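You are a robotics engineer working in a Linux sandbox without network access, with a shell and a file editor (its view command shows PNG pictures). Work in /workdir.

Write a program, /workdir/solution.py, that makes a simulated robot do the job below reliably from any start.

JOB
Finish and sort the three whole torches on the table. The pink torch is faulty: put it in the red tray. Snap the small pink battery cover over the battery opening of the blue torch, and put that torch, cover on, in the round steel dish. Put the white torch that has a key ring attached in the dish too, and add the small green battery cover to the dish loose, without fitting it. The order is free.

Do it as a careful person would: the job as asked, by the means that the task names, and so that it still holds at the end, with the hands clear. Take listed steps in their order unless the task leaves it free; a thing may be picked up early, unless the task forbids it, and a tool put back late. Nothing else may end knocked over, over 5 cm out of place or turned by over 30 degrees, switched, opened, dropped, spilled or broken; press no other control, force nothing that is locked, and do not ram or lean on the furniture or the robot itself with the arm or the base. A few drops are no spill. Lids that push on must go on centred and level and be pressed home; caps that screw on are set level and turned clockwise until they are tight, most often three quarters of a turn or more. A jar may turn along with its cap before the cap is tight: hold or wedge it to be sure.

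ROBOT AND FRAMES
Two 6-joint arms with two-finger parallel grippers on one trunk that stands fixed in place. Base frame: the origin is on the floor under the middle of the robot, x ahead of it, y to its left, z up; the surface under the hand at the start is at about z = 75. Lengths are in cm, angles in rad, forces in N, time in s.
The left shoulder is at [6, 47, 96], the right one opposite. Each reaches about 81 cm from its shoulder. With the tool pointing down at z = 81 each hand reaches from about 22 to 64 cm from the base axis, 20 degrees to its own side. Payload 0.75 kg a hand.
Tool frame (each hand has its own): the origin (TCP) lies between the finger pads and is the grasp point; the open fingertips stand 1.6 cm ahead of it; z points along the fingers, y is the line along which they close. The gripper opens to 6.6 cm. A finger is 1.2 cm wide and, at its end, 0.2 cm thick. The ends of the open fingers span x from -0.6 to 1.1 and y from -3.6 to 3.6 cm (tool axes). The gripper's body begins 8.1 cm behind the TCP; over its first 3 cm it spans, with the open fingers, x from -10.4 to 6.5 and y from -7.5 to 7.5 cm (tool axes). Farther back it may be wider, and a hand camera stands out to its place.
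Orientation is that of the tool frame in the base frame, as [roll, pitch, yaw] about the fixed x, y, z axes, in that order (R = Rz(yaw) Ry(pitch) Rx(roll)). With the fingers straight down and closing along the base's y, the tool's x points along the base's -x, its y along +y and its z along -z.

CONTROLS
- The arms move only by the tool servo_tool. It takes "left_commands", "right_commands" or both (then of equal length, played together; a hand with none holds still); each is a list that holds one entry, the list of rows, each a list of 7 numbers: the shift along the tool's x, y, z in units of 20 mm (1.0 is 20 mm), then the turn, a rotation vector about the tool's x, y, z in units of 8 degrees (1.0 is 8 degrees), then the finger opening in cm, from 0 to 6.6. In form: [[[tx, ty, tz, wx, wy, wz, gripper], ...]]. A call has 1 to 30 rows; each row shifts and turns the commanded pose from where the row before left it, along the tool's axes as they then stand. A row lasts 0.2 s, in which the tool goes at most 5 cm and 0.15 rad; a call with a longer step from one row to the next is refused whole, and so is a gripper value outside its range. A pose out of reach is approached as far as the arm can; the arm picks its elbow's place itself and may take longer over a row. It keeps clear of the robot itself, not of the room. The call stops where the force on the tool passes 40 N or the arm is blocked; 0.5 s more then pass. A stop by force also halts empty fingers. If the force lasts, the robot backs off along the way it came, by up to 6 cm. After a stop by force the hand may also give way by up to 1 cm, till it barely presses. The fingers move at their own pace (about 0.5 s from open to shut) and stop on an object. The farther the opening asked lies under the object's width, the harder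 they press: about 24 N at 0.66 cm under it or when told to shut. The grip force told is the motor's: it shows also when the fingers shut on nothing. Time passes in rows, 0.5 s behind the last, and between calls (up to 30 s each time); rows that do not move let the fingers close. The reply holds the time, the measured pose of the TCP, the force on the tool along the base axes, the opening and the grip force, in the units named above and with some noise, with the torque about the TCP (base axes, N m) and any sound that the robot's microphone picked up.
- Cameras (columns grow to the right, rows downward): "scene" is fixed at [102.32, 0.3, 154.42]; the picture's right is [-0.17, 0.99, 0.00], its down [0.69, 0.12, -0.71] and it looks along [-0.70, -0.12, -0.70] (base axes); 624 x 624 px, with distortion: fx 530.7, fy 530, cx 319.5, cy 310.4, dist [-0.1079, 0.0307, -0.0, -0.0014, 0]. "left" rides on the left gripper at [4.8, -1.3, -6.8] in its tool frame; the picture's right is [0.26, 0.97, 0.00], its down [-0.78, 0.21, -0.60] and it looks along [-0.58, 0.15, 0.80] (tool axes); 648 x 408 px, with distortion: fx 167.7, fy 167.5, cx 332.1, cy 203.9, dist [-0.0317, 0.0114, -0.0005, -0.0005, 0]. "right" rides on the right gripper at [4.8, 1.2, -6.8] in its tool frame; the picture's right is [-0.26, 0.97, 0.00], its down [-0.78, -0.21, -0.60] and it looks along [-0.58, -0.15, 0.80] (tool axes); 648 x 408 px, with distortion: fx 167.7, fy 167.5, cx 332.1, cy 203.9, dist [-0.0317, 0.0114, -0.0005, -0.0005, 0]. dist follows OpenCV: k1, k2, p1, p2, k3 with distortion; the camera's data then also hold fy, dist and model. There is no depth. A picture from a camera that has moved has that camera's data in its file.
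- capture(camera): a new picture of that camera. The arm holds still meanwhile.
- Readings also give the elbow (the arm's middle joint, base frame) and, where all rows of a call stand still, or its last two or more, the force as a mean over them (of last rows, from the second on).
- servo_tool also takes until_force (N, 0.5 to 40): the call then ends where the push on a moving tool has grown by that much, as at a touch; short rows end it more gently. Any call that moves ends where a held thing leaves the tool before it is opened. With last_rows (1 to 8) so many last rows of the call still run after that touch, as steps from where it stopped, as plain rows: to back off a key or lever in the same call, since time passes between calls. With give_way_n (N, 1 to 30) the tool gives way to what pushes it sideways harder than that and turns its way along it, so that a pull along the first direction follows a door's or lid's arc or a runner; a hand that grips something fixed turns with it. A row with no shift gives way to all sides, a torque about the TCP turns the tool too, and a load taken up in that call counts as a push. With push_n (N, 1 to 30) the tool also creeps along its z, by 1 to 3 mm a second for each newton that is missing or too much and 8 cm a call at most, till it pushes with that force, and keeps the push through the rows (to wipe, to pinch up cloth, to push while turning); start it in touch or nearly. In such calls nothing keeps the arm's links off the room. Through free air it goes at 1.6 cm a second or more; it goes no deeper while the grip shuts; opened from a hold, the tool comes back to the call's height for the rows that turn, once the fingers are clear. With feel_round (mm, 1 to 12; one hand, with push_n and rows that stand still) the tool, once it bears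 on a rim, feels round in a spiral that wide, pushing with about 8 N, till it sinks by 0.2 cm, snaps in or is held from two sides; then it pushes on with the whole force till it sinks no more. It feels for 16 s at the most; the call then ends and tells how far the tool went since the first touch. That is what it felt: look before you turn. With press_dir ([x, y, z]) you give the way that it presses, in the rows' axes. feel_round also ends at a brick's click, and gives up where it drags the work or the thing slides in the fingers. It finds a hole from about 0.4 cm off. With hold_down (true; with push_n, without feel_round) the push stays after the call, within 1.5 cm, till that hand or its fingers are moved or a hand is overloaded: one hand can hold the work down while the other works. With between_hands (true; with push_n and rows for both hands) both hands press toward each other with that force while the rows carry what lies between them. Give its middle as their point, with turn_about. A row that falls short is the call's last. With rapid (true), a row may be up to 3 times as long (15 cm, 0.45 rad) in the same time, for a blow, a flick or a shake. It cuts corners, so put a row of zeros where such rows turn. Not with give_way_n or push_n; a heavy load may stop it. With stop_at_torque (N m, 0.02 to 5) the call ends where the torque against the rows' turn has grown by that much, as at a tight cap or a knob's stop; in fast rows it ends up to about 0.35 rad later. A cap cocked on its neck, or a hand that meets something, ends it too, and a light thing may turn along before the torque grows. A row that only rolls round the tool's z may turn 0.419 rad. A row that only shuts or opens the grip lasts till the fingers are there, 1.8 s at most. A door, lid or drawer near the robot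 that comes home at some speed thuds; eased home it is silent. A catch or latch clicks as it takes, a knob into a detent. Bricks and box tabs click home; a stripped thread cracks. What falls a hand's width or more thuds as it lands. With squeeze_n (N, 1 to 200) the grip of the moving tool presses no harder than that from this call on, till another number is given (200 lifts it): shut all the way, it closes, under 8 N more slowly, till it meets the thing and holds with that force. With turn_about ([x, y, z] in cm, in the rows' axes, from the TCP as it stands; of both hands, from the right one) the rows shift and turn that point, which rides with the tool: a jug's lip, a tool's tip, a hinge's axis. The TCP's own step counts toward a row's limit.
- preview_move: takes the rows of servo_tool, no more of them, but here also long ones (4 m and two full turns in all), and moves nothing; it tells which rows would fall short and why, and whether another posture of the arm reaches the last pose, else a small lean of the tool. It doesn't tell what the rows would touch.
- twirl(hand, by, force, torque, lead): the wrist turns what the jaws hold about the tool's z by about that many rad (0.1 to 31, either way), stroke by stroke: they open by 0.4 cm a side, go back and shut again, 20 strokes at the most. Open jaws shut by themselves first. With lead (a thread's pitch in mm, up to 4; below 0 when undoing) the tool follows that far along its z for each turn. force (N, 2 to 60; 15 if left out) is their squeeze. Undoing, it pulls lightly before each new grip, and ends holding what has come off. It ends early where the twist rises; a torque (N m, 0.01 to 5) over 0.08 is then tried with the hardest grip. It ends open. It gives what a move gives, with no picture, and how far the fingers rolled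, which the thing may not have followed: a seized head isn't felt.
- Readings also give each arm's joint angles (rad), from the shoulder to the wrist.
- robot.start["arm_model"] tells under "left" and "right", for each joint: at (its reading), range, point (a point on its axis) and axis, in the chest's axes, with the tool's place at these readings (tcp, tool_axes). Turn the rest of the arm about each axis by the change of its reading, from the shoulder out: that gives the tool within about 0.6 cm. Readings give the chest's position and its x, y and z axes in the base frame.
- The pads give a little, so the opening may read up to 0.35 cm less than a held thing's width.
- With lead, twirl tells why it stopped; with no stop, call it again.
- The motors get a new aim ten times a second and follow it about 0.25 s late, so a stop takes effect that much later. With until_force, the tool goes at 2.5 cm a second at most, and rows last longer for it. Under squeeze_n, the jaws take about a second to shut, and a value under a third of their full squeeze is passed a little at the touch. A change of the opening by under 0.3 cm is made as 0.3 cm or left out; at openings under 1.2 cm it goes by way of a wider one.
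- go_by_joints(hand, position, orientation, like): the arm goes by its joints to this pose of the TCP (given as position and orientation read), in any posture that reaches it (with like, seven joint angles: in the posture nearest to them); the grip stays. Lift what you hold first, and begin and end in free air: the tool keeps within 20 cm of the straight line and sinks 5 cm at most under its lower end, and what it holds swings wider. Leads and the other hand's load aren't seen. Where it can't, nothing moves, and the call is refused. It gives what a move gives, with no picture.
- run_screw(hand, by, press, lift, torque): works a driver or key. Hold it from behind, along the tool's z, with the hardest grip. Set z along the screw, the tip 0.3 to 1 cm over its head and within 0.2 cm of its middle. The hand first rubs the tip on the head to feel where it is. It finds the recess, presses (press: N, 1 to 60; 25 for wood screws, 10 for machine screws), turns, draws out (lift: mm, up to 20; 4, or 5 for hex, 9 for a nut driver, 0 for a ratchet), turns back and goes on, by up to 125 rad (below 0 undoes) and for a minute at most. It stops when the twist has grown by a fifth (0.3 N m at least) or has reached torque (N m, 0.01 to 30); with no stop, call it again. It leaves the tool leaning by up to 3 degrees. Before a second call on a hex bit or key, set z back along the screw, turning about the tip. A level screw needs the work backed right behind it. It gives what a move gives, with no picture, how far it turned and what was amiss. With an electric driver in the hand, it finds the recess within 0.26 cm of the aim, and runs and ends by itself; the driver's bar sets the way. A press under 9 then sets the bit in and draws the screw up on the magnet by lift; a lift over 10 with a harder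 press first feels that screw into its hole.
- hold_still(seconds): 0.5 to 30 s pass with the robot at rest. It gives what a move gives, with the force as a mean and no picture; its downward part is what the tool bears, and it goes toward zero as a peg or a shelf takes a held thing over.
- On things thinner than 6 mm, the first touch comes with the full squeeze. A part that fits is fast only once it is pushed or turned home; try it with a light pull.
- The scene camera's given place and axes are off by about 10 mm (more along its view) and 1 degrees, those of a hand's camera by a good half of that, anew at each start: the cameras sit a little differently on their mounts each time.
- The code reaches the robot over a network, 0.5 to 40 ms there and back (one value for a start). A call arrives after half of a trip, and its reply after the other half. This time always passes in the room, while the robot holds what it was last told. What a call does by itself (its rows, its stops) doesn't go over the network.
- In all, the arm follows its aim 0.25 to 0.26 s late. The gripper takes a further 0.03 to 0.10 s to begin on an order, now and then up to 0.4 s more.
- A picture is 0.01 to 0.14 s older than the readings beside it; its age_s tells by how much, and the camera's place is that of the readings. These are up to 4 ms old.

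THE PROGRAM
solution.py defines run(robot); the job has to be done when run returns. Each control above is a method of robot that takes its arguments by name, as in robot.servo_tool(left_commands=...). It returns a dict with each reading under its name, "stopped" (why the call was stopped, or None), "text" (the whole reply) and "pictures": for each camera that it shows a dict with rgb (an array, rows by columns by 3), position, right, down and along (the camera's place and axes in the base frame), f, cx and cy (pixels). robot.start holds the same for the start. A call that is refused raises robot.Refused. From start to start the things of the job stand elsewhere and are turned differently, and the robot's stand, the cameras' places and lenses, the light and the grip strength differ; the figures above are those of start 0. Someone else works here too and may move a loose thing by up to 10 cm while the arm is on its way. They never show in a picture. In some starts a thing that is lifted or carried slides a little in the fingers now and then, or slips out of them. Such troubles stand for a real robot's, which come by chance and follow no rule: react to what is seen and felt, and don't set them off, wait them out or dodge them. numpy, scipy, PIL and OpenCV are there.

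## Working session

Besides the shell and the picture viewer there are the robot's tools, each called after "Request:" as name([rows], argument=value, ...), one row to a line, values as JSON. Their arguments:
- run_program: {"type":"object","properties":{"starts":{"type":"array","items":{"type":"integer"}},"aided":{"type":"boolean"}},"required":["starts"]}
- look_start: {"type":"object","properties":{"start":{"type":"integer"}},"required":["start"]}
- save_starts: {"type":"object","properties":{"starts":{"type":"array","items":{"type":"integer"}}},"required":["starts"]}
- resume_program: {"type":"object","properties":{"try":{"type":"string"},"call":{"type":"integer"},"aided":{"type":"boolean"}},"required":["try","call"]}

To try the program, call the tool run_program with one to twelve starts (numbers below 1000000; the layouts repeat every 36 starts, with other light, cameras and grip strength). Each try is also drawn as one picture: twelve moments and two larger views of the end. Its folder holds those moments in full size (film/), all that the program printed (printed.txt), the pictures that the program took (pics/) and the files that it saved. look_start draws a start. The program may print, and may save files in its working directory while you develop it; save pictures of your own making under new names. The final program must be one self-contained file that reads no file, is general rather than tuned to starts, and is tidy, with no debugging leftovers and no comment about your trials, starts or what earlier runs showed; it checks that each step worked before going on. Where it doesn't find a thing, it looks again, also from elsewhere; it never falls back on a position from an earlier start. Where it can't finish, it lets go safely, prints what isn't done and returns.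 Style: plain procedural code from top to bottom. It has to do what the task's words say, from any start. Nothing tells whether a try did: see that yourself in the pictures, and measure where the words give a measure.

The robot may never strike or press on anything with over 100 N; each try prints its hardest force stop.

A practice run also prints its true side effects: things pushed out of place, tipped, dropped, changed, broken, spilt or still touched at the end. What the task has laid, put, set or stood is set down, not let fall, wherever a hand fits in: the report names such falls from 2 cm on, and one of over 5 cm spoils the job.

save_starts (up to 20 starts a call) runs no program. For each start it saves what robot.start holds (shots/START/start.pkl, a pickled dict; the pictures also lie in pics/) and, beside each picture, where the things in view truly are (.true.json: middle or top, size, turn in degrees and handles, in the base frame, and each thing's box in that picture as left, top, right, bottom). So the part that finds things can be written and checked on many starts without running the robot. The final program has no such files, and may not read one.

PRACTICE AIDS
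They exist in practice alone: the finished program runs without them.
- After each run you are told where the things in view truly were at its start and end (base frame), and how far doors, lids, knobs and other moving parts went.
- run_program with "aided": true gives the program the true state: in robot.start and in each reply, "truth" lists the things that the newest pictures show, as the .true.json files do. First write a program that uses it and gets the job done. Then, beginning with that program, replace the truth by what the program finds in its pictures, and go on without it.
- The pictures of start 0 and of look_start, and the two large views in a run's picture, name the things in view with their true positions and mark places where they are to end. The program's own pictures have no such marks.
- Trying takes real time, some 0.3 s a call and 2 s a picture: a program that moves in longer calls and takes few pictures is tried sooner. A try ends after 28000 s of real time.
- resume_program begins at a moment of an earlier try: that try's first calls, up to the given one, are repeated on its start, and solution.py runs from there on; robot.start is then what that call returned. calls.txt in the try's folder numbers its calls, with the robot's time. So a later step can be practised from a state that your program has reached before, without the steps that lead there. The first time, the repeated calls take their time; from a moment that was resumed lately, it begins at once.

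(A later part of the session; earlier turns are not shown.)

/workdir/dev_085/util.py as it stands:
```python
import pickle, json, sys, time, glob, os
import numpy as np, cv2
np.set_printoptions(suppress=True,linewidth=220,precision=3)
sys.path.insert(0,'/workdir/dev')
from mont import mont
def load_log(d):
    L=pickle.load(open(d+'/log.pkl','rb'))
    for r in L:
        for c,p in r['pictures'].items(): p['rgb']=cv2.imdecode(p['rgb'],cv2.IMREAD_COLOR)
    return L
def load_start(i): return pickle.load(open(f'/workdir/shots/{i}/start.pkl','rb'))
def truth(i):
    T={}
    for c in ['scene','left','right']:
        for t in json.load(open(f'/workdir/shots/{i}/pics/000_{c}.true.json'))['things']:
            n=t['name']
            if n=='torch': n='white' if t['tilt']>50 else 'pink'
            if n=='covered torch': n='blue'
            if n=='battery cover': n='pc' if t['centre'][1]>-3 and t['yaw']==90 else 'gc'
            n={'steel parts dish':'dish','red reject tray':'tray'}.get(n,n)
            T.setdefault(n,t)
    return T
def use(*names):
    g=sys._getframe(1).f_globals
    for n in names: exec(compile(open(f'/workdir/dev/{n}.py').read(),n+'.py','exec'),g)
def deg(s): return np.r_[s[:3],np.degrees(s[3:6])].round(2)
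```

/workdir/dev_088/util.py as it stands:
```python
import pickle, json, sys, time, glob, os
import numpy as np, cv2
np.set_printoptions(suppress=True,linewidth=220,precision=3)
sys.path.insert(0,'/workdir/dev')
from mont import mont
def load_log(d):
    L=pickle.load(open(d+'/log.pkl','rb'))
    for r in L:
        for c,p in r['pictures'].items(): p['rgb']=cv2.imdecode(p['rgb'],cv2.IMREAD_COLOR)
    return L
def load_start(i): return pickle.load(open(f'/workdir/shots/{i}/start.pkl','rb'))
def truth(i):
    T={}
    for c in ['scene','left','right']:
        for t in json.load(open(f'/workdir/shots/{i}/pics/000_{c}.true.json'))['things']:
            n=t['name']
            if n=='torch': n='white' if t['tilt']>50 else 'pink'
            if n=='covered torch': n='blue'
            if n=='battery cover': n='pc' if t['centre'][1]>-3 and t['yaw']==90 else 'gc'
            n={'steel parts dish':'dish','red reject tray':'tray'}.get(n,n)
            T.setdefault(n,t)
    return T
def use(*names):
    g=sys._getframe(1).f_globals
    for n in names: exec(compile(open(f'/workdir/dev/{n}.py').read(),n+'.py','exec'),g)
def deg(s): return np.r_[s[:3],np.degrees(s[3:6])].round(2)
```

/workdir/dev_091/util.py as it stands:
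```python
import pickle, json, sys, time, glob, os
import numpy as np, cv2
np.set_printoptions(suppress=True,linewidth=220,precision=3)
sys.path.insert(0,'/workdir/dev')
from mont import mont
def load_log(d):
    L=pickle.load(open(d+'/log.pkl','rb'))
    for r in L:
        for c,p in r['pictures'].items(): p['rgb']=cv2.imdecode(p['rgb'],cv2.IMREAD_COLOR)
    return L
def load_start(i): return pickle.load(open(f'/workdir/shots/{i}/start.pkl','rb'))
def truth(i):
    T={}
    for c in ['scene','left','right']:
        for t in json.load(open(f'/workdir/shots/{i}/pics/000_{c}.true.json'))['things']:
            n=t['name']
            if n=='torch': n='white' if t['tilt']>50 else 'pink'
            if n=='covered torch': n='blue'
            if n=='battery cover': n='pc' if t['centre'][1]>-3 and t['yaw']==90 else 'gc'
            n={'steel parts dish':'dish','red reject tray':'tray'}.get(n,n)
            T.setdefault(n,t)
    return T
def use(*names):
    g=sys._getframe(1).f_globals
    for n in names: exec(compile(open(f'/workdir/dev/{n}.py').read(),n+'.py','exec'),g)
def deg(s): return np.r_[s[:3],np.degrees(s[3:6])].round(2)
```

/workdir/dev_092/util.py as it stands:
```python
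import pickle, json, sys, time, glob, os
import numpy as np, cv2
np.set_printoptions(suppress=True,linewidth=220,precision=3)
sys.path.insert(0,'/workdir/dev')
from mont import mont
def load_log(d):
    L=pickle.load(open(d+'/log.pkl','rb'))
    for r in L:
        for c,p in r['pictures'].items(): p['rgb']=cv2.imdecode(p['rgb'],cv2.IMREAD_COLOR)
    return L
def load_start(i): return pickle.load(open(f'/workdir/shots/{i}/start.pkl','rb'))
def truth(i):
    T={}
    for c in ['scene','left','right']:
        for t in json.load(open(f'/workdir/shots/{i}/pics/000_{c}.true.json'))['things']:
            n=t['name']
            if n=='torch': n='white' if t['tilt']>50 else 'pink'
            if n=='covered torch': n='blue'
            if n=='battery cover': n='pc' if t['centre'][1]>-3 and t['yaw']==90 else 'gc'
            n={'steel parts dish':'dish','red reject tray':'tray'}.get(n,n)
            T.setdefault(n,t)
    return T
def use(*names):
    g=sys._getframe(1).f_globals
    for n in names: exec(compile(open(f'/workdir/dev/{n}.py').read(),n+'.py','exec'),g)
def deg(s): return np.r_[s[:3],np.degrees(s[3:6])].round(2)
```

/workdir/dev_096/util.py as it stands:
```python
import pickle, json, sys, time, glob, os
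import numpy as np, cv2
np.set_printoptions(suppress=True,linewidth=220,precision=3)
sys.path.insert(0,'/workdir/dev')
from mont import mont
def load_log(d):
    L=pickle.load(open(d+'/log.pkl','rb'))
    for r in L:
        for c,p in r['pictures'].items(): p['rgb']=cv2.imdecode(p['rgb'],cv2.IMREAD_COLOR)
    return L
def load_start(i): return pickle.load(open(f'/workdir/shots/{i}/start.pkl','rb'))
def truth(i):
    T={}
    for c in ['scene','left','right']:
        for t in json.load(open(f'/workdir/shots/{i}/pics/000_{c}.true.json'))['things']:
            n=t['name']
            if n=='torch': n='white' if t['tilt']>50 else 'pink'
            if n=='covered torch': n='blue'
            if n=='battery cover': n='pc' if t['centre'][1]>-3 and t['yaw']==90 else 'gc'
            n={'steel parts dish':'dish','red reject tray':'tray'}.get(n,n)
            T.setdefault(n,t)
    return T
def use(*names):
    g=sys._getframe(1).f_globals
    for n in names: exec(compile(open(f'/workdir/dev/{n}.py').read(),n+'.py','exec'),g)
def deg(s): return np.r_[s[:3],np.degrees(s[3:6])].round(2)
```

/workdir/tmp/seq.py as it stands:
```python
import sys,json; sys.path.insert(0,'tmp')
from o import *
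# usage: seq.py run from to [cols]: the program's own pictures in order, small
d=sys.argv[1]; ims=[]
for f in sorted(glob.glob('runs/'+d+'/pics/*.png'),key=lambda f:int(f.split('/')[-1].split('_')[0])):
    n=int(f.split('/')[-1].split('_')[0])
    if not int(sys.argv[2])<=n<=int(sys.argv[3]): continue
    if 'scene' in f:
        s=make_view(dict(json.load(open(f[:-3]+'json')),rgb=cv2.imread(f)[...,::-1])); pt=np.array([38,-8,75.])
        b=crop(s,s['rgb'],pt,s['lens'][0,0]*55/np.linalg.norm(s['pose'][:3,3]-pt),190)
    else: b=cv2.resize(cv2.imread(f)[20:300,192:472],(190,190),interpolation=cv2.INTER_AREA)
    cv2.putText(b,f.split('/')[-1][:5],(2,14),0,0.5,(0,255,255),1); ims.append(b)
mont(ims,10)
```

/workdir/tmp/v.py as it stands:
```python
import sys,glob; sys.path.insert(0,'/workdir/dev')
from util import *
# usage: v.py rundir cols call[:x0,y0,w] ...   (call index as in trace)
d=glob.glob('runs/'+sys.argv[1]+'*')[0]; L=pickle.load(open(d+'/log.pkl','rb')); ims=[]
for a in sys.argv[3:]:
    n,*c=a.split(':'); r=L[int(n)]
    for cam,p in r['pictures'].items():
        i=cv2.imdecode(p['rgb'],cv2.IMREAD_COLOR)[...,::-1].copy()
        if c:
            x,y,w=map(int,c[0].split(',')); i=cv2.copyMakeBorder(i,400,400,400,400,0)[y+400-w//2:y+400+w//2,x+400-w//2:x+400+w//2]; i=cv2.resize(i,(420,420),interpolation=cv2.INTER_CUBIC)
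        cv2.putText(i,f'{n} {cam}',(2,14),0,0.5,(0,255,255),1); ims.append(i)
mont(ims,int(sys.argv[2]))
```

View /workdir/tmp/m.png

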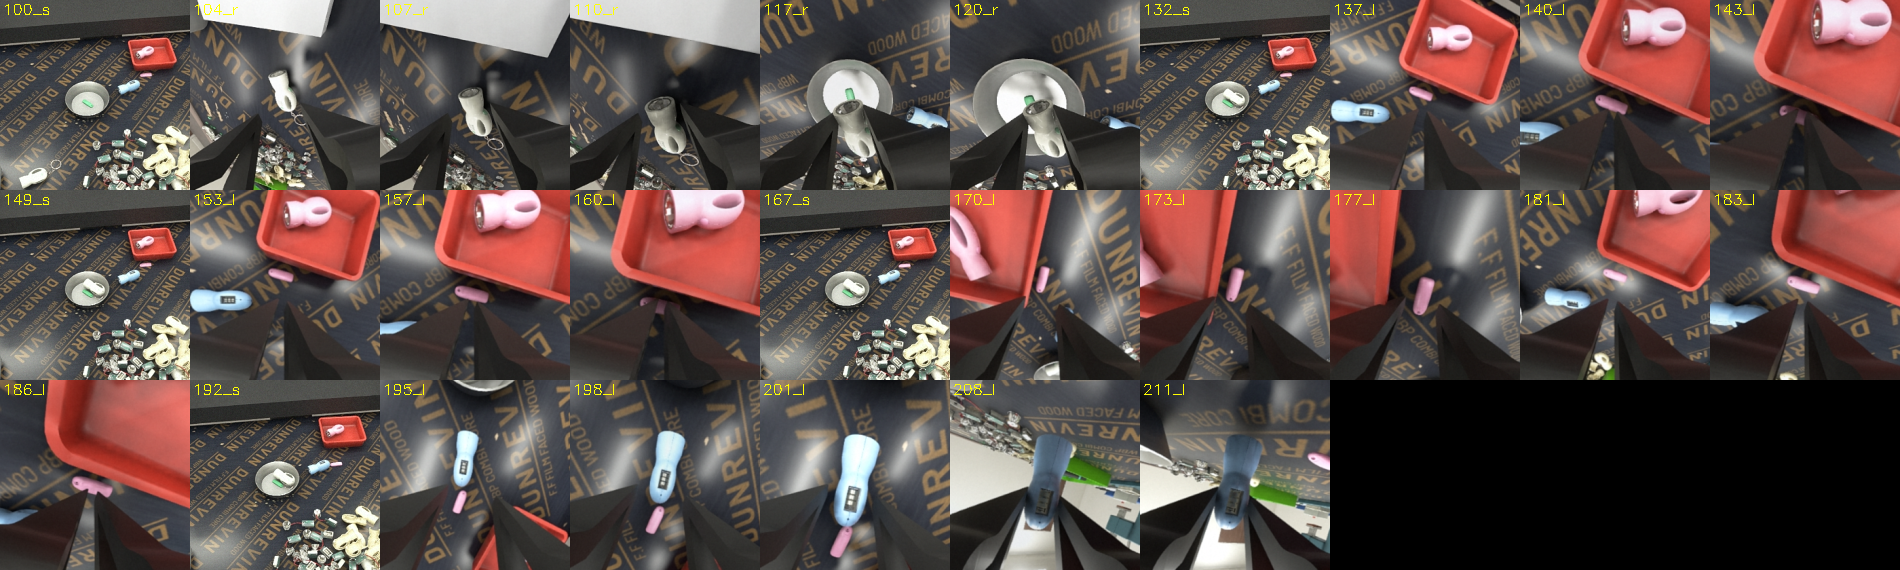

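Request:
run_program(starts=[3034,3032])

```text
start 3034: the program ran to its end; ended at 586 s after 291 calls; force stops 0; side effects: none; picture: runs/098_start3034/film.png
truly, at the start (base frame, cm): torch middle [48.9, 16.7, 76.5], turned -113.0 degrees; red reject tray middle [28.2, 13.0, 76.7], turned -1.0 degrees; covered torch middle [40.4, 4.0, 76.5], turned -76.0 degrees; steel parts dish middle [44.2, -8.5, 76.7], turned -82.0 degrees; battery cover middle [26.5, -7.7, 75.2], turned -135.0 degrees; torch middle [64.9, -22.9, 76.2], turned -69.0 degrees; battery cover middle [35.0, 10.0, 75.2], turned 90.0 degrees; mating upper half middle [57.0, 13.8, 75.7], turned 41.0 degrees; lower shell middle [58.5, 9.9, 75.7], turned 71.0 degrees; light module middle [58.4, 3.9, 75.7], turned -131.0 degrees; light module middle [58.1, -2.0, 75.5], turned -96.0 degrees; mating upper half middle [63.0, 9.3, 75.7], turned -166.0 degrees; light module middle [62.0, -5.9, 75.5], turned -80.0 degrees; mating upper half middle [64.9, 13.5, 75.5], turned 161.0 degrees; light module middle [61.6, 2.3, 75.7], turned -106.0 degrees; mating upper half middle [64.1, 6.3, 75.9], turned 112.0 degrees
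truly, at the end (base frame, cm): torch middle [26.4, 11.7, 76.6], turned -53.0 degrees; red reject tray middle [28.2, 13.0, 76.7], turned -1.0 degrees; covered torch middle [44.8, -9.6, 76.7], turned 48.0 degrees; steel parts dish middle [44.2, -8.5, 76.7], turned -82.0 degrees; battery cover middle [44.2, -8.6, 75.6], turned -137.0 degrees; torch middle [43.2, -6.5, 76.8], turned -135.0 degrees; press ram middle [59.0, 47.0, 91.0], slid to -0.0 (shut 0.0, open 5.2); microfibre cloth middle [29.8, -66.3, 75.3], its own corners [[40.6, -76.5, 75.3], [40.1, -56.1, 75.3], [19.5, -56.5, 75.3], [20.0, -76.9, 75.4]], 100% lying open; battery cover middle [43.0, -9.3, 77.6], turned 48.0 degrees; index card middle [51.0, -57.0, 75.1], turned 90.0 degrees; torch button middle [42.1, -6.3, 77.2], slid to -0.0 (shut 0.0, open 0.1); hair tie middle [66.7, -36.2, 81.1], turned 90.0 degrees; tuck box lid middle [67.0, -37.0, 80.4], turned to -0.0 degrees (shut 0.0, open 150.0)
truly, parts that move: press ram slides from 0 (shut) to 52 (open) mm: -0 at the start, -0 to -0 on the way, -0 at the end; tuck box lid turns from 0 (shut) to 150 (open) degrees: -0 at the start, -0 to -0 on the way, -0 at the end; screwdriver direction slider slides from 0 (shut) to 7 (open) mm: 0 at the start, 0 to 0 on the way, 0 at the end; press lever turns from 0 (shut) to 100 (open) degrees: -0 at the start, -0 to -0 on the way, -0 at the end; torch button slides from 0 (shut) to 1 (open) mm: -0 at the start, -0 to -0 on the way, -0 at the end

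start 3032: the program ran to its end; ended at 524 s after 269 calls; force stops 0; side effects: none; picture: runs/098_start3032/film.png
truly, at the start (base frame, cm): torch middle [42.1, 8.3, 76.5], turned 111.0 degrees; red reject tray middle [35.3, 32.2, 76.7], turned 95.0 degrees; covered torch middle [22.9, -1.1, 76.5], turned 20.0 degrees; steel parts dish middle [40.3, -9.6, 76.7], turned 71.0 degrees; battery cover middle [30.0, -37.7, 75.2], turned 2.0 degrees; torch middle [59.9, -27.9, 76.2], turned -69.0 degrees; battery cover middle [30.0, 5.0, 75.2], turned 90.0 degrees; mating upper half middle [52.0, 8.8, 75.7], turned 41.0 degrees; lower shell middle [53.5, 4.9, 75.7], turned 71.0 degrees; light module middle [53.4, -1.1, 75.7], turned -131.0 degrees; press lever middle [48.9, 46.2, 100.2], turned to -0.0 degrees (shut 0.0, open 100.0); mating upper half middle [58.0, 4.3, 75.7], turned -166.0 degrees; light module middle [53.1, -7.0, 75.5], turned -96.0 degrees; light module middle [57.0, -10.9, 75.5], turned -80.0 degrees; mating upper half middle [59.9, 8.5, 75.5], turned 161.0 degrees; press ram middle [54.0, 42.0, 91.0], slid to -0.0 (shut 0.0, open 5.2)
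truly, at the end (base frame, cm): torch middle [36.3, 34.2, 76.6], turned 166.0 degrees; red reject tray middle [35.3, 32.2, 76.7], turned 94.0 degrees; covered torch middle [42.7, -11.3, 76.9], turned 69.0 degrees; steel parts dish middle [40.3, -9.6, 76.7], turned 71.0 degrees; battery cover middle [40.4, -9.7, 75.6], turned 45.0 degrees; torch middle [39.2, -8.4, 76.7], turned -119.0 degrees; press lever middle [48.9, 46.2, 100.2], turned to -0.0 degrees (shut 0.0, open 100.0); press ram middle [54.0, 42.0, 91.0], slid to -0.0 (shut 0.0, open 5.2); battery cover middle [42.7, -12.0, 78.8], turned 71.0 degrees; torch button middle [37.9, -8.5, 76.6], slid to -0.0 (shut 0.0, open 0.1); hair tie middle [61.7, -41.2, 81.1], turned 90.0 degrees; index card middle [46.0, -62.0, 75.1], turned 90.0 degrees; tuck box lid middle [62.0, -42.0, 80.4], turned to -0.0 degrees (shut 0.0, open 150.0); tuck box middle [61.7, -42.0, 77.7], turned 90.0 degrees; microfibre cloth middle [24.8, -71.3, 75.3], its own corners [[35.6, -81.5, 75.3], [35.1, -61.1, 75.3], [14.5, -61.5, 75.3], [15.0, -81.9, 75.4]], 100% lying open; mating upper half middle [52.0, 8.8, 75.7], turned 41.0 degrees
truly, parts that move: press lever turns from 0 (shut) to 100 (open) degrees: -0 at the start, -0 to -0 on the way, -0 at the end; press ram slides from 0 (shut) to 52 (open) mm: -0 at the start, -0 to -0 on the way, -0 at the end; screwdriver direction slider slides from 0 (shut) to 7 (open) mm: 0 at the start, 0 to 0 on the way, 0 at the end; screwdriver run key slides from 0 (shut) to 2 (open) mm: -0 at the start, -0 to -0 on the way, -0 at the end; tuck box lid turns from 0 (shut) to 150 (open) degrees: -0 at the start, -0 to -0 on the way, -0 at the end; torch button slides from 0 (shut) to 1 (open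) mm: -0 at the start, -0 to -0 on the way, -0 at the end; module switch slides from 0 (shut) to 0 (open) mm: -0 at the start, -0 to -0 on the way, -0 at the end
```

```bash
cd /workdir && grep -n -E "draw|reach|pick|SORTED|fumble| at |shut|!!" runs/098_start3034/trace.txt | sed -n 1,70p; python tmp/seq.py 097_start3032 150 471
```

```text
11:27 reach pink torch 0.2 0.2
13:30 pick left pink torch (180, 0, 0, 2.2) 2.6
16:37  at [-0.01  0.05 -0.02 -0.    0.    0.1 ] [-0.8  0.6  0.3]
17:38  shut 2.44 2.6 [ 0.04 -0.    0.02  0.   -0.   -0.  ]
36:53 SORTED pink torch True True
37:53 reach green cover 0.2 0.2
39:56 pick right green cover (0, 0, 0, -0.2) 1.27
43:64  at [-0.08 -0.05  0.12 -0.2   0.3   0.3 ] [-1.8 -4.   3.9]
44:65  shut 1.2 1.27 [ 0.1   0.   -0.12 -0.    0.4  -0.  ]
63:80 SORTED green cover True True
64:80 reach white torch 1.9 1.9
66:83 pick right white torch (0, 0, 21, 2.4) 2.77
69:90  at [ 0.03  0.07  0.01 -0.1  -0.1  -0.1 ] [-19.7  -6.9   0.8]
70:91  shut 2.46 2.77 [-0.05 -0.    0.02  0.    0.2   0.  ]
92:106 SORTED white torch True True
93:106 reach pink cover 22.4 22.4
94:106 draw left 9.3 3.9 <[35.2   9.72 76.7 ] [-180.  -34. -172.]> [0.99 0.14 0.  ]
95:117  drawn [ 3.25  0.13 -0.12 -0.2   0.5  -0.6 ] [-10.2   4.4   1.7]
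97:121 reach pink cover 23.0 23.0
98:121 draw left 11.1 3.8 <[34.85  9.47 76.91] [180. -17. 179.]> [ 1.   -0.03  0.  ]
99:132  drawn [ 3.53 -0.21 -0.29  0.3   0.3  -0.3 ] [-10.8   9.9   0.9]
101:136 reach pink cover 10.7 10.7
104:141 pick left pink cover (0, 0, 0, -0.2) 1.27
108:147 reach pink cover 16.4 10.1
109:147 draw left 0.6 2.3 <[36.67  9.01 76.98] [180.   0.   0.]> [1.   0.01 0.  ]
110:157  drawn [ 2.38 -0.34  0.01 -0.4  -0.4  -0.  ] [-0.4 -0.6  1.4]
112:161 reach pink cover 0.8 0.3
113:161 reach blue torch 0.8 0.5
115:164 pick left blue torch (0, 24, 0, -1.1) 2.36
118:172  at [-0.05  0.01 -0.01  0.1  -0.1   0.  ] [-1.1  0.1 -0.7]
119:173  shut 2.17 2.36 [-0.03  0.    0.    0.   -0.    0.  ]
124:190 pick right blue torch (0, 40, 0, -1.1) 2.36
127:197  at [-0.01  0.07  0.03  0.   -0.2   0.2 ] [-3.6 -7.5 -0.2]
128:198  shut 2.15 2.36 [-0.03  0.   -0.02 -0.   -0.2  -0.  ]
135:211 pick left pink cover (180, -24, 0, -0.2) 1.27
139:220  at [-0.13  0.02  0.08  0.3   0.1  -0.  ] [-6.8  5.9  4.1]
140:221  shut 1.15 1.27 [ 0.01  0.   -0.08 -0.   -0.3  -0.  ]
157:273 !! heard: snap
183:291 SORTED blue torch True True
```

View /workdir/tmp/m.png

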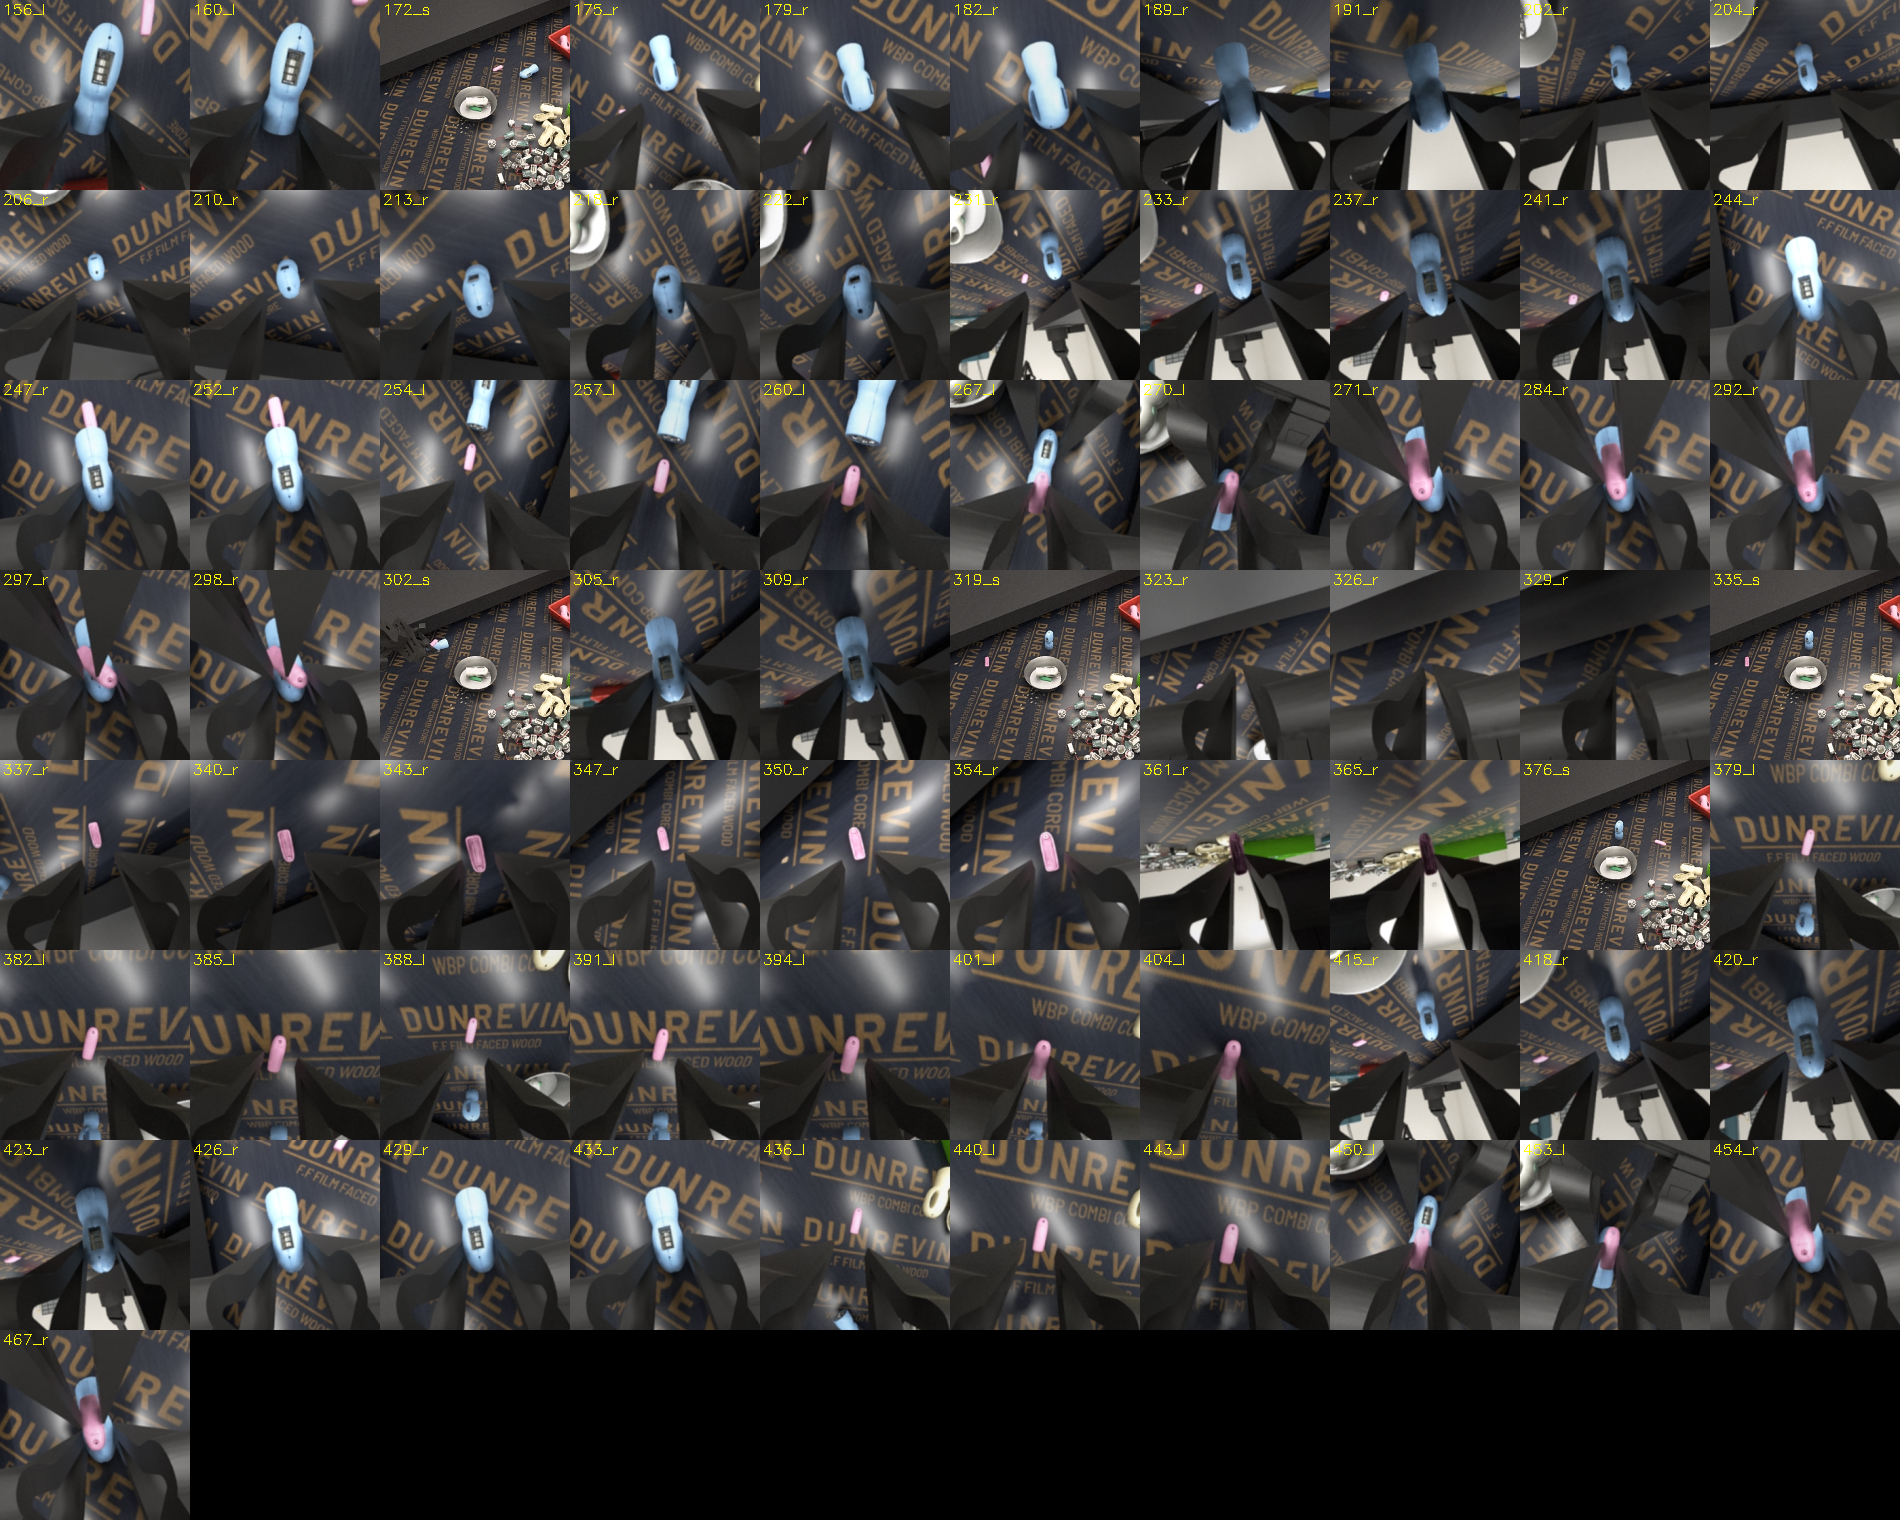

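```bash
cd /workdir && sed -n 93,112p runs/098_start3034/trace.txt; ls runs/098_start3034/*.pkl; python tmp/v.py 098_start3034 4 110 113 116 125 128 131 141 144 156; grep -l " draw " runs/09*/trace.txt runs/08*/trace.txt | head -40
```

```text
106 reach pink cover 22.4 22.4
106 draw left 9.3 3.9 <[35.2   9.72 76.7 ] [-180.  -34. -172.]> [0.99 0.14 0.  ]
117  drawn [ 3.25  0.13 -0.12 -0.2   0.5  -0.6 ] [-10.2   4.4   1.7]
121   sight pink cover 0.93 <[34.88  9.47 75.  ] [-0.  0. 89.]>
121 reach pink cover 23.0 23.0
121 draw left 11.1 3.8 <[34.85  9.47 76.91] [180. -17. 179.]> [ 1.   -0.03  0.  ]
132  drawn [ 3.53 -0.21 -0.29  0.3   0.3  -0.3 ] [-10.8   9.9   0.9]
136   sight pink cover 0.94 <[36.38  9.06 75.  ] [-0.  0. 89.]>
136 reach pink cover 10.7 10.7
139 confirm pink cover 0.84 [188] <[36.48  9.   75.  ] [ 0. -0. 90.]>
141 confirm pink cover 0.93 [133] <[36.47  8.98 75.  ] [ 0. -0. 90.]>
141 pick left pink cover (0, 0, 0, -0.2) 1.27
144  near True [182] 0.97 <[36.48  9.   75.  ] [ 0. -0. 90.]>
146  near True [134] 1.0 <[36.47  9.   75.  ] [ 0. -0. 90.]>
146  hollow 0.027
147 reach pink cover 16.4 10.1
147 draw left 0.6 2.3 <[36.67  9.01 76.98] [180.   0.   0.]> [1.   0.01 0.  ]
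157  drawn [ 2.38 -0.34  0.01 -0.4  -0.4  -0.  ] [-0.4 -0.6  1.4]
161   sight pink cover 0.89 <[38.57  8.82 75.  ] [-0.  0. 91.]>
161 reach pink cover 0.8 0.3
runs/098_start3034/after107.pkl
runs/098_start3034/after292.pkl
runs/098_start3034/after54.pkl
runs/098_start3034/after81.pkl
runs/098_start3034/ahead.pkl
runs/098_start3034/log.pkl
runs/098_start3034/views.pkl
runs/091_start2052/trace.txt
runs/092_start2062/trace.txt
runs/092_start2063/trace.txt
runs/092_start2067/trace.txt
runs/094_start3020/trace.txt
runs/098_start3034/trace.txt
runs/083_start1044/trace.txt
runs/083_start2000/trace.txt
runs/084_start2012/trace.txt
runs/084_start2016/trace.txt
runs/085_start2012/trace.txt
runs/086_start2016/trace.txt
runs/086_start2026/trace.txt
runs/087_start2021/trace.txt
runs/087_start2031/trace.txt
runs/087_start2036/trace.txt
runs/088_start2048/trace.txt
```

View /workdir/tmp/m.png

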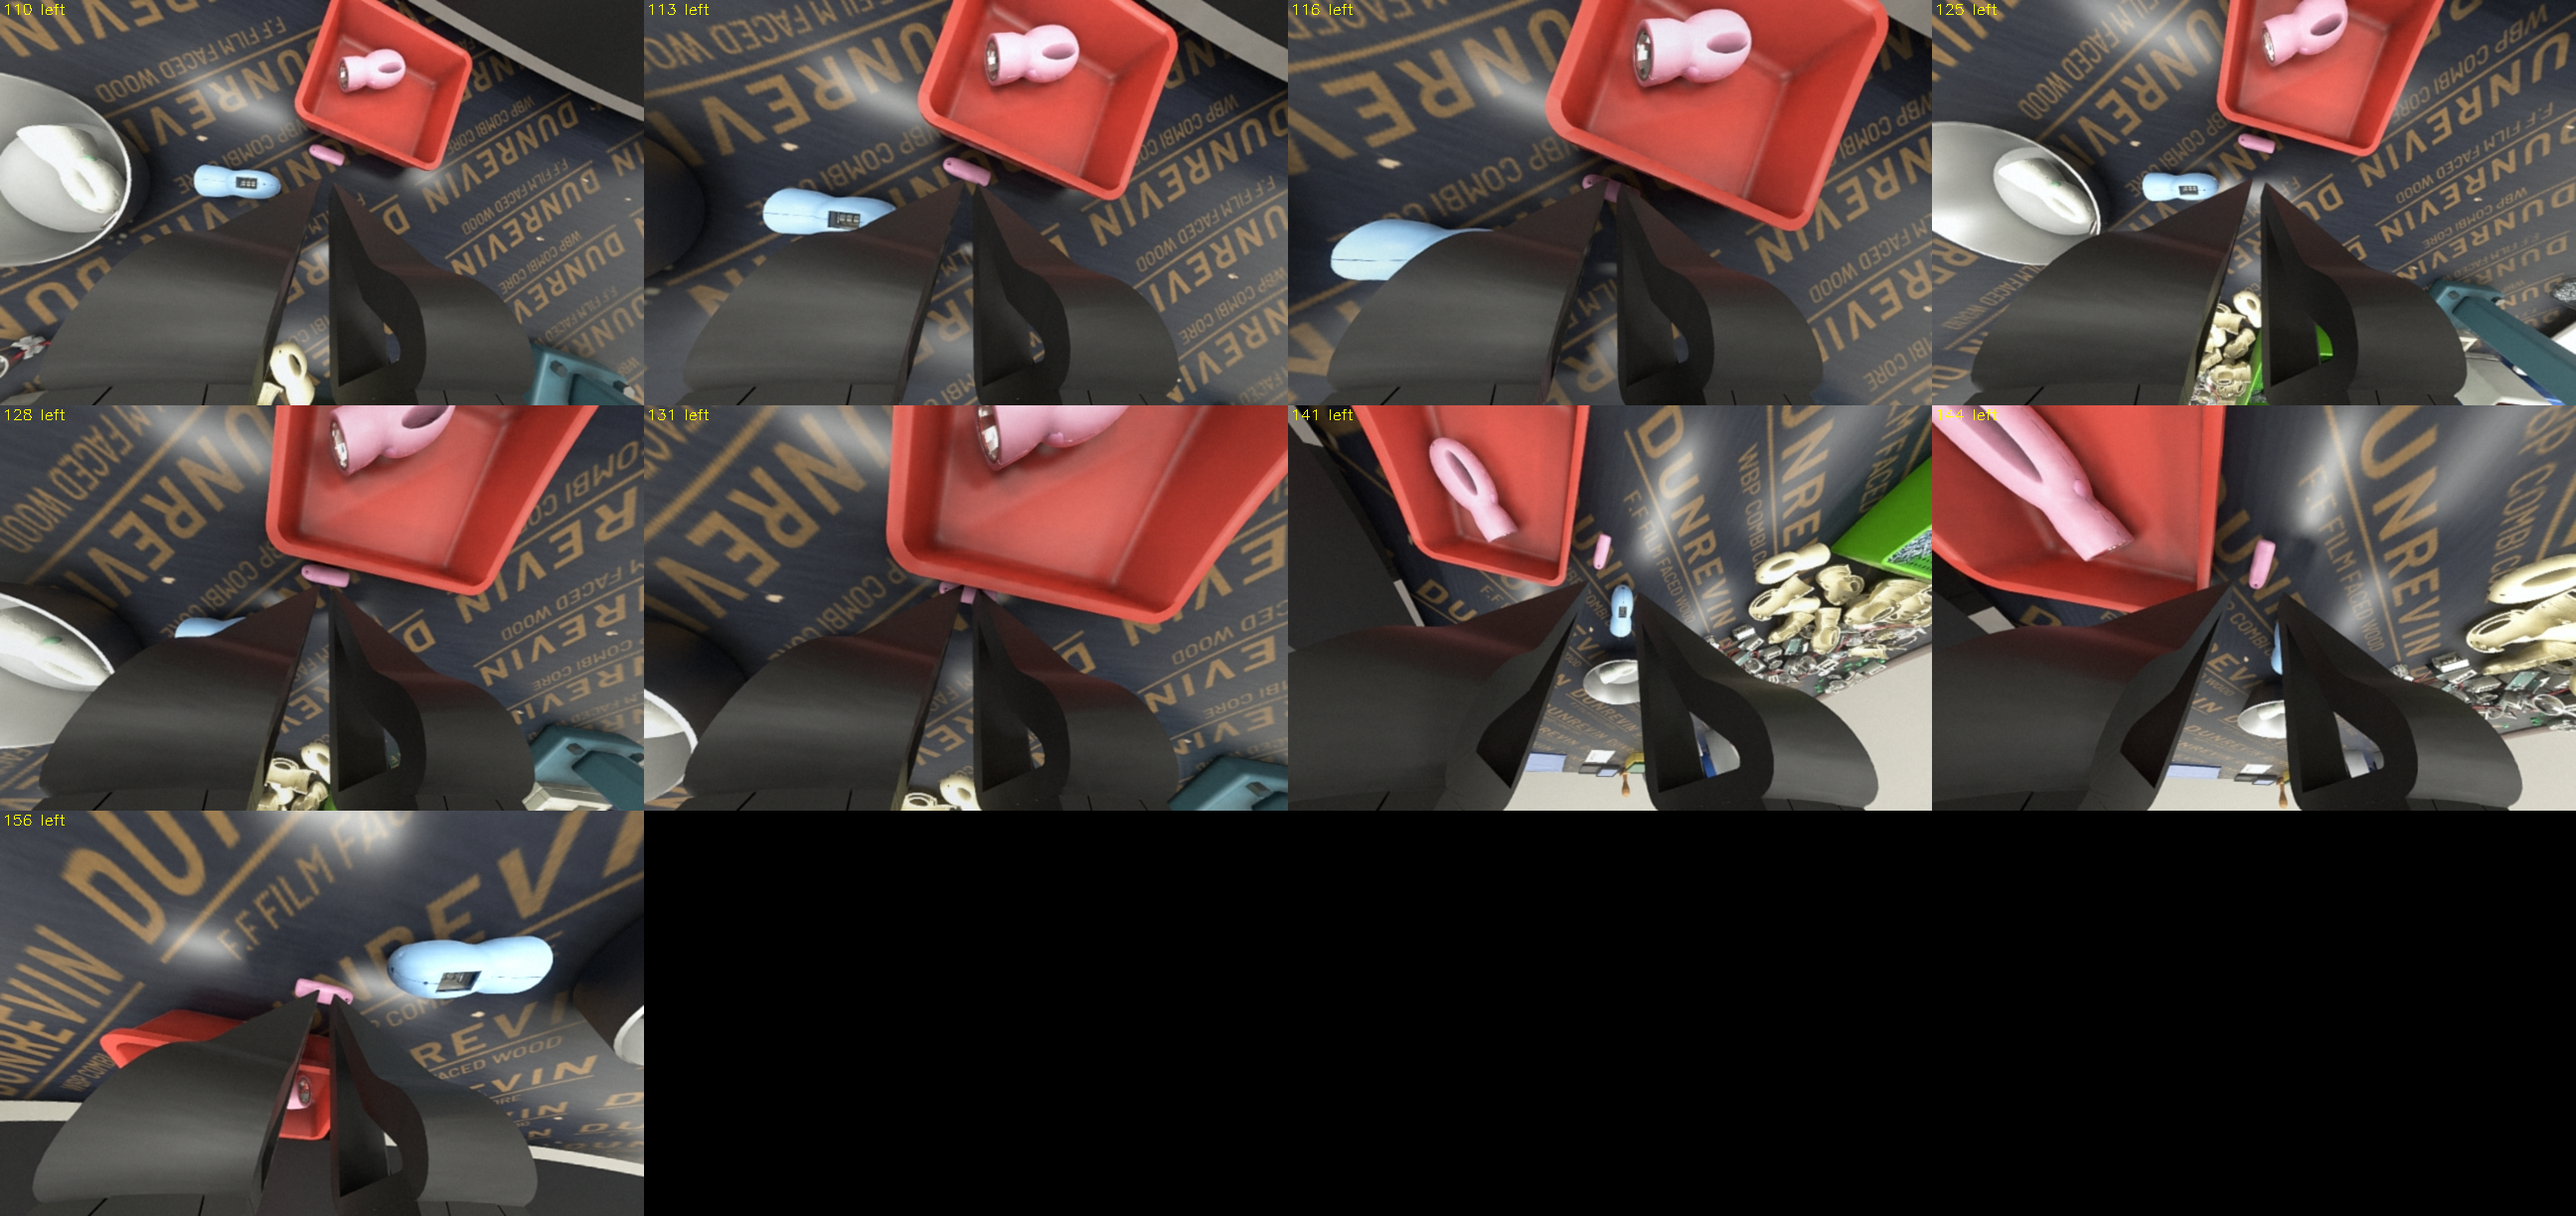

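```bash
cd /workdir && for f in $(grep -l " draw " runs/08[5-9]*/trace.txt runs/09*/trace.txt); do echo "== $f"; grep -E -A3 " draw " $f | grep -E "draw|sight (pink|green) cover" | cut -c1-130; done 2>&1 | head -90; sed -n '/^def press_cover/,/^def retake/p' dev/job.py | head -3; grep -n "COVER_TOP" dev/*.py | head -3
```

```text
== runs/085_start2012/trace.txt
27 draw left 11.5 3.7 <[35.4   0.02 76.98] [ 180.    0. -178.]> [1.   0.04 0.  ]
38  drawn [ 3.97  0.01  0.07 -0.3  -0.9  -0.5 ] [0.3 1.1 4.1]
42   sight pink cover 0.89 <[39.16  0.06 75.  ] [  0.  -0. -87.]> 0.56 [44.01  7.05]
== runs/086_start2016/trace.txt
55 draw right 2.3 6.2 <[ 22.04 -24.53  76.98] [180.   0. 180.]> [1. 0. 0.]
65  drawn [ 6.37  0.24 -0.05  0.6  -0.3  -0.1 ] [4.3 3.5 5. ]
68   sight green cover 0.91 <[ 27.89 -24.33  75.  ] [ -0.  -0. 129.]>
== runs/086_start2026/trace.txt
111 draw left 8.8 3.8 <[35.24  9.75 76.7 ] [ 180.  -34. -174.]> [0.99 0.11 0.  ]
122  drawn [ 3.63  0.3  -0.05 -0.1   0.1  -0.2 ] [-14.9  10.8   1.8]
126   sight pink cover 0.89 <[34.53  9.61 75.  ] [-0. -0. 88.]>
126 draw left 12.9 4.1 <[34.93  9.63 76.7 ] [-180.  -34. -177.]> [1.   0.04 0.  ]
136  drawn [ 3.45 -0.13 -0.13  0.    0.6  -0.6 ] [-12.6   7.9   4.3]
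140   sight pink cover 0.91 <[34.41  9.52 75.  ] [-0. -0. 88.]>
148 draw left 17.9 4.2 <[34.61  9.51 76.98] [-180.    0.  176.]> [ 1.   -0.07  0.  ]
158  drawn [ 4.14 -0.64  0.07 -0.6   0.1  -0.2 ] [-0.7 -0.8  3.7]
162   sight pink cover 0.83 <[38.35  9.04 75.  ] [-0. -0. 88.]>
== runs/087_start2021/trace.txt
60 draw right 2.9 6.5 <[ 21.73 -26.1   76.98] [180.   0. 180.]> [1. 0. 0.]
70  drawn [ 6.46  0.1  -0.2   0.2   0.4  -0.  ] [-4.8 -4.2 -0.4]
73   sight green cover 0.93 <[ 25.65 -25.81  75.  ] [   0.    0. -147.]>
== runs/087_start2031/trace.txt
52 draw right 2.0 3.6 <[ 24.6  -23.43  76.98] [180.   0. 180.]> [1. 0. 0.]
62  drawn [ 3.82  0.45  0.04  0.5  -0.5  -0.  ] [2.1 4.2 4.1]
65   sight green cover 0.91 <[ 28.24 -22.97  75.  ] [-0.  0. 97.]>
== runs/087_start2036/trace.txt
54 draw right 2.3 5.1 <[ 23.07 -11.86  76.98] [180.   0. 180.]> [1. 0. 0.]
65  drawn [ 4.92  0.19 -0.06  0.3   0.3   0.1 ] [0.7 4.4 3.9]
69   sight green cover 0.9 <[ 27.57 -11.61  75.  ] [   0.   -0. -127.]>
== runs/088_start2048/trace.txt
109 draw left 9.3 3.7 <[35.45  0.04 76.98] [ 180.    0. -178.]> [1.   0.04 0.  ]
120  drawn [ 3.69 -0.06  0.18 -0.4  -0.4  -0.1 ] [-13.2  17.7   1.9]
124   sight pink cover 0.94 <[38.86 -0.24 75.  ] [ 0. -0. 94.]>
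== runs/091_start2052/trace.txt
53 draw right 2.3 6.2 <[ 22.04 -24.38  76.98] [180.   0. 180.]> [1. 0. 0.]
63  drawn [ 6.13  0.05 -0.34  0.   -0.1   0.1 ] [ 0.5 -0.1  1.7]
66   sight green cover 0.92 <[ 21.86 -31.73  75.  ] [ -0.  -0. -29.]>
== runs/092_start2062/trace.txt
110 draw left 9.6 3.9 <[35.23  9.74 76.7 ] [-180.  -34. -173.]> [0.99 0.12 0.  ]
121  drawn [ 3.71  0.3  -0.1  -0.1   0.   -0.4 ] [-12.4   8.7   0.8]
125   sight pink cover 0.93 <[34.85  9.64 75.  ] [-0.  0. 91.]>
125 draw left 9.4 3.9 <[35.25  9.66 76.7 ] [-180.  -34. -176.]> [1.   0.07 0.  ]
136  drawn [ 3.62 -0.07 -0.09  0.    0.   -0.3 ] [ 6.1 -6.3 -0.1]
140   sight pink cover 0.93 <[34.93  9.52 75.  ] [-0.  0. 91.]>
153 draw left 11.2 3.8 <[34.93  9.46 76.91] [180. -17. 176.]> [ 1.   -0.08  0.  ]
162  drawn [ 3.3  -0.54 -0.31 -0.1   0.4  -0.5 ] [ 0.3 -3.6  1.1]
166   sight pink cover 0.94 <[35.68  9.28 75.  ] [-0.  0. 92.]>
166 draw left 1.2 3.0 <[35.87  9.29 76.98] [-180.    0. -175.]> [1.   0.08 0.  ]
176  drawn [ 2.9  -0.21  0.03 -0.7   0.1  -0.1 ] [-2.7  0.7  1.6]
180   sight pink cover 0.81 <[38.48  9.18 75.  ] [  0.   0. -87.]> 0.55 [26.75 15.75]
== runs/092_start2063/trace.txt
81 draw right 17.4 4.4 <[ 44.87 -21.55  76.7 ] [180. -34. -48.]> [-0.67  0.74  0.  ]
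92  drawn [-2.18  2.7   0.04 -0.3  -0.5  -0.5 ] [ -2.3 -10.3   4.8]
98   sight green cover 0.66 <[ 45.67 -22.27  75.  ] [   0.   -0. -150.]>
124 draw right 33.6 4.9 <[ 45.81 -22.18  76.98] [-180.    0. -123.]> [0.55 0.83 0.  ]
135  drawn [ 3.31  3.79  0.08  0.2  -0.9  -0.1 ] [7.3 3.  3.9]
141   sight green cover 0.83 <[ 44.66 -21.31  75.  ] [ 0. -0. 42.]>
162 draw right 5.6 3.7 <[ 44.65 -21.37  76.98] [180.   0. -42.]> [-0.74  0.68  0.  ]
172  drawn [-2.43  2.53  0.08  0.3  -0.8  -0.2 ] [-3.2 -3.2  1.3]
177   sight green cover 0.93 <[ 42.63 -18.97  75.  ] [-0.  0. 45.]>
== runs/092_start2067/trace.txt
54 draw right 1.8 3.5 <[ 24.73 -23.55  76.98] [180.   0. 180.]> [1. 0. 0.]
64  drawn [ 3.45  0.37  0.03  0.6  -0.2   0.  ] [-4.7 -1.6  8.8]
67   sight green cover 0.9 <[ 27.94 -23.17  75.  ] [ -0.   0. -81.]>
== runs/094_start3020/trace.txt
110 draw left 11.5 3.7 <[35.42  0.07 76.98] [-180.    0. -178.]> [1.   0.03 0.  ]
121  drawn [ 3.72 -0.03 -0.01 -0.2  -0.4  -0.  ] [ 12.3 -17.4   3. ]
125   sight pink cover 0.93 <[38.5  -0.07 75.  ] [-0.  0. 94.]>
== runs/098_start3034/trace.txt
106 draw left 9.3 3.9 <[35.2   9.72 76.7 ] [-180.  -34. -172.]> [0.99 0.14 0.  ]
117  drawn [ 3.25  0.13 -0.12 -0.2   0.5  -0.6 ] [-10.2   4.4   1.7]
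121   sight pink cover 0.93 <[34.88  9.47 75.  ] [-0.  0. 89.]>
121 draw left 11.1 3.8 <[34.85  9.47 76.91] [180. -17. 179.]> [ 1.   -0.03  0.  ]
132  drawn [ 3.53 -0.21 -0.29  0.3   0.3  -0.3 ] [-10.8   9.9   0.9]
136   sight pink cover 0.94 <[36.38  9.06 75.  ] [-0.  0. 89.]>
147 draw left 0.6 2.3 <[36.67  9.01 76.98] [180.   0.   0.]> [1.   0.01 0.  ]
157  drawn [ 2.38 -0.34  0.01 -0.4  -0.4  -0.  ] [-0.4 -0.6  1.4]
161   sight pink cover 0.89 <[38.57  8.82 75.  ] [-0.  0. 91.]>
def press_cover(world, holder, placer, seen):
    """Presses the loose cover over the torch's crest, with the fingertips a little apart so that it can't roll
    out from under them. Returns its pose on the torch afterwards, or None."""
dev/act.py:287:        tip = middle + (-0.5 if lean else 0.2) * away + [0, 0, COVER_TOP]          # leaning tips bear on one edge
dev/job.py:111:    crest = carry(torch, [SEAT[0, 3] - 0.2, seen[1, 3] / 2, SEAT[2, 3] + COVER_TOP])
dev/models.py:18:COVER_TOP = 0.38
```

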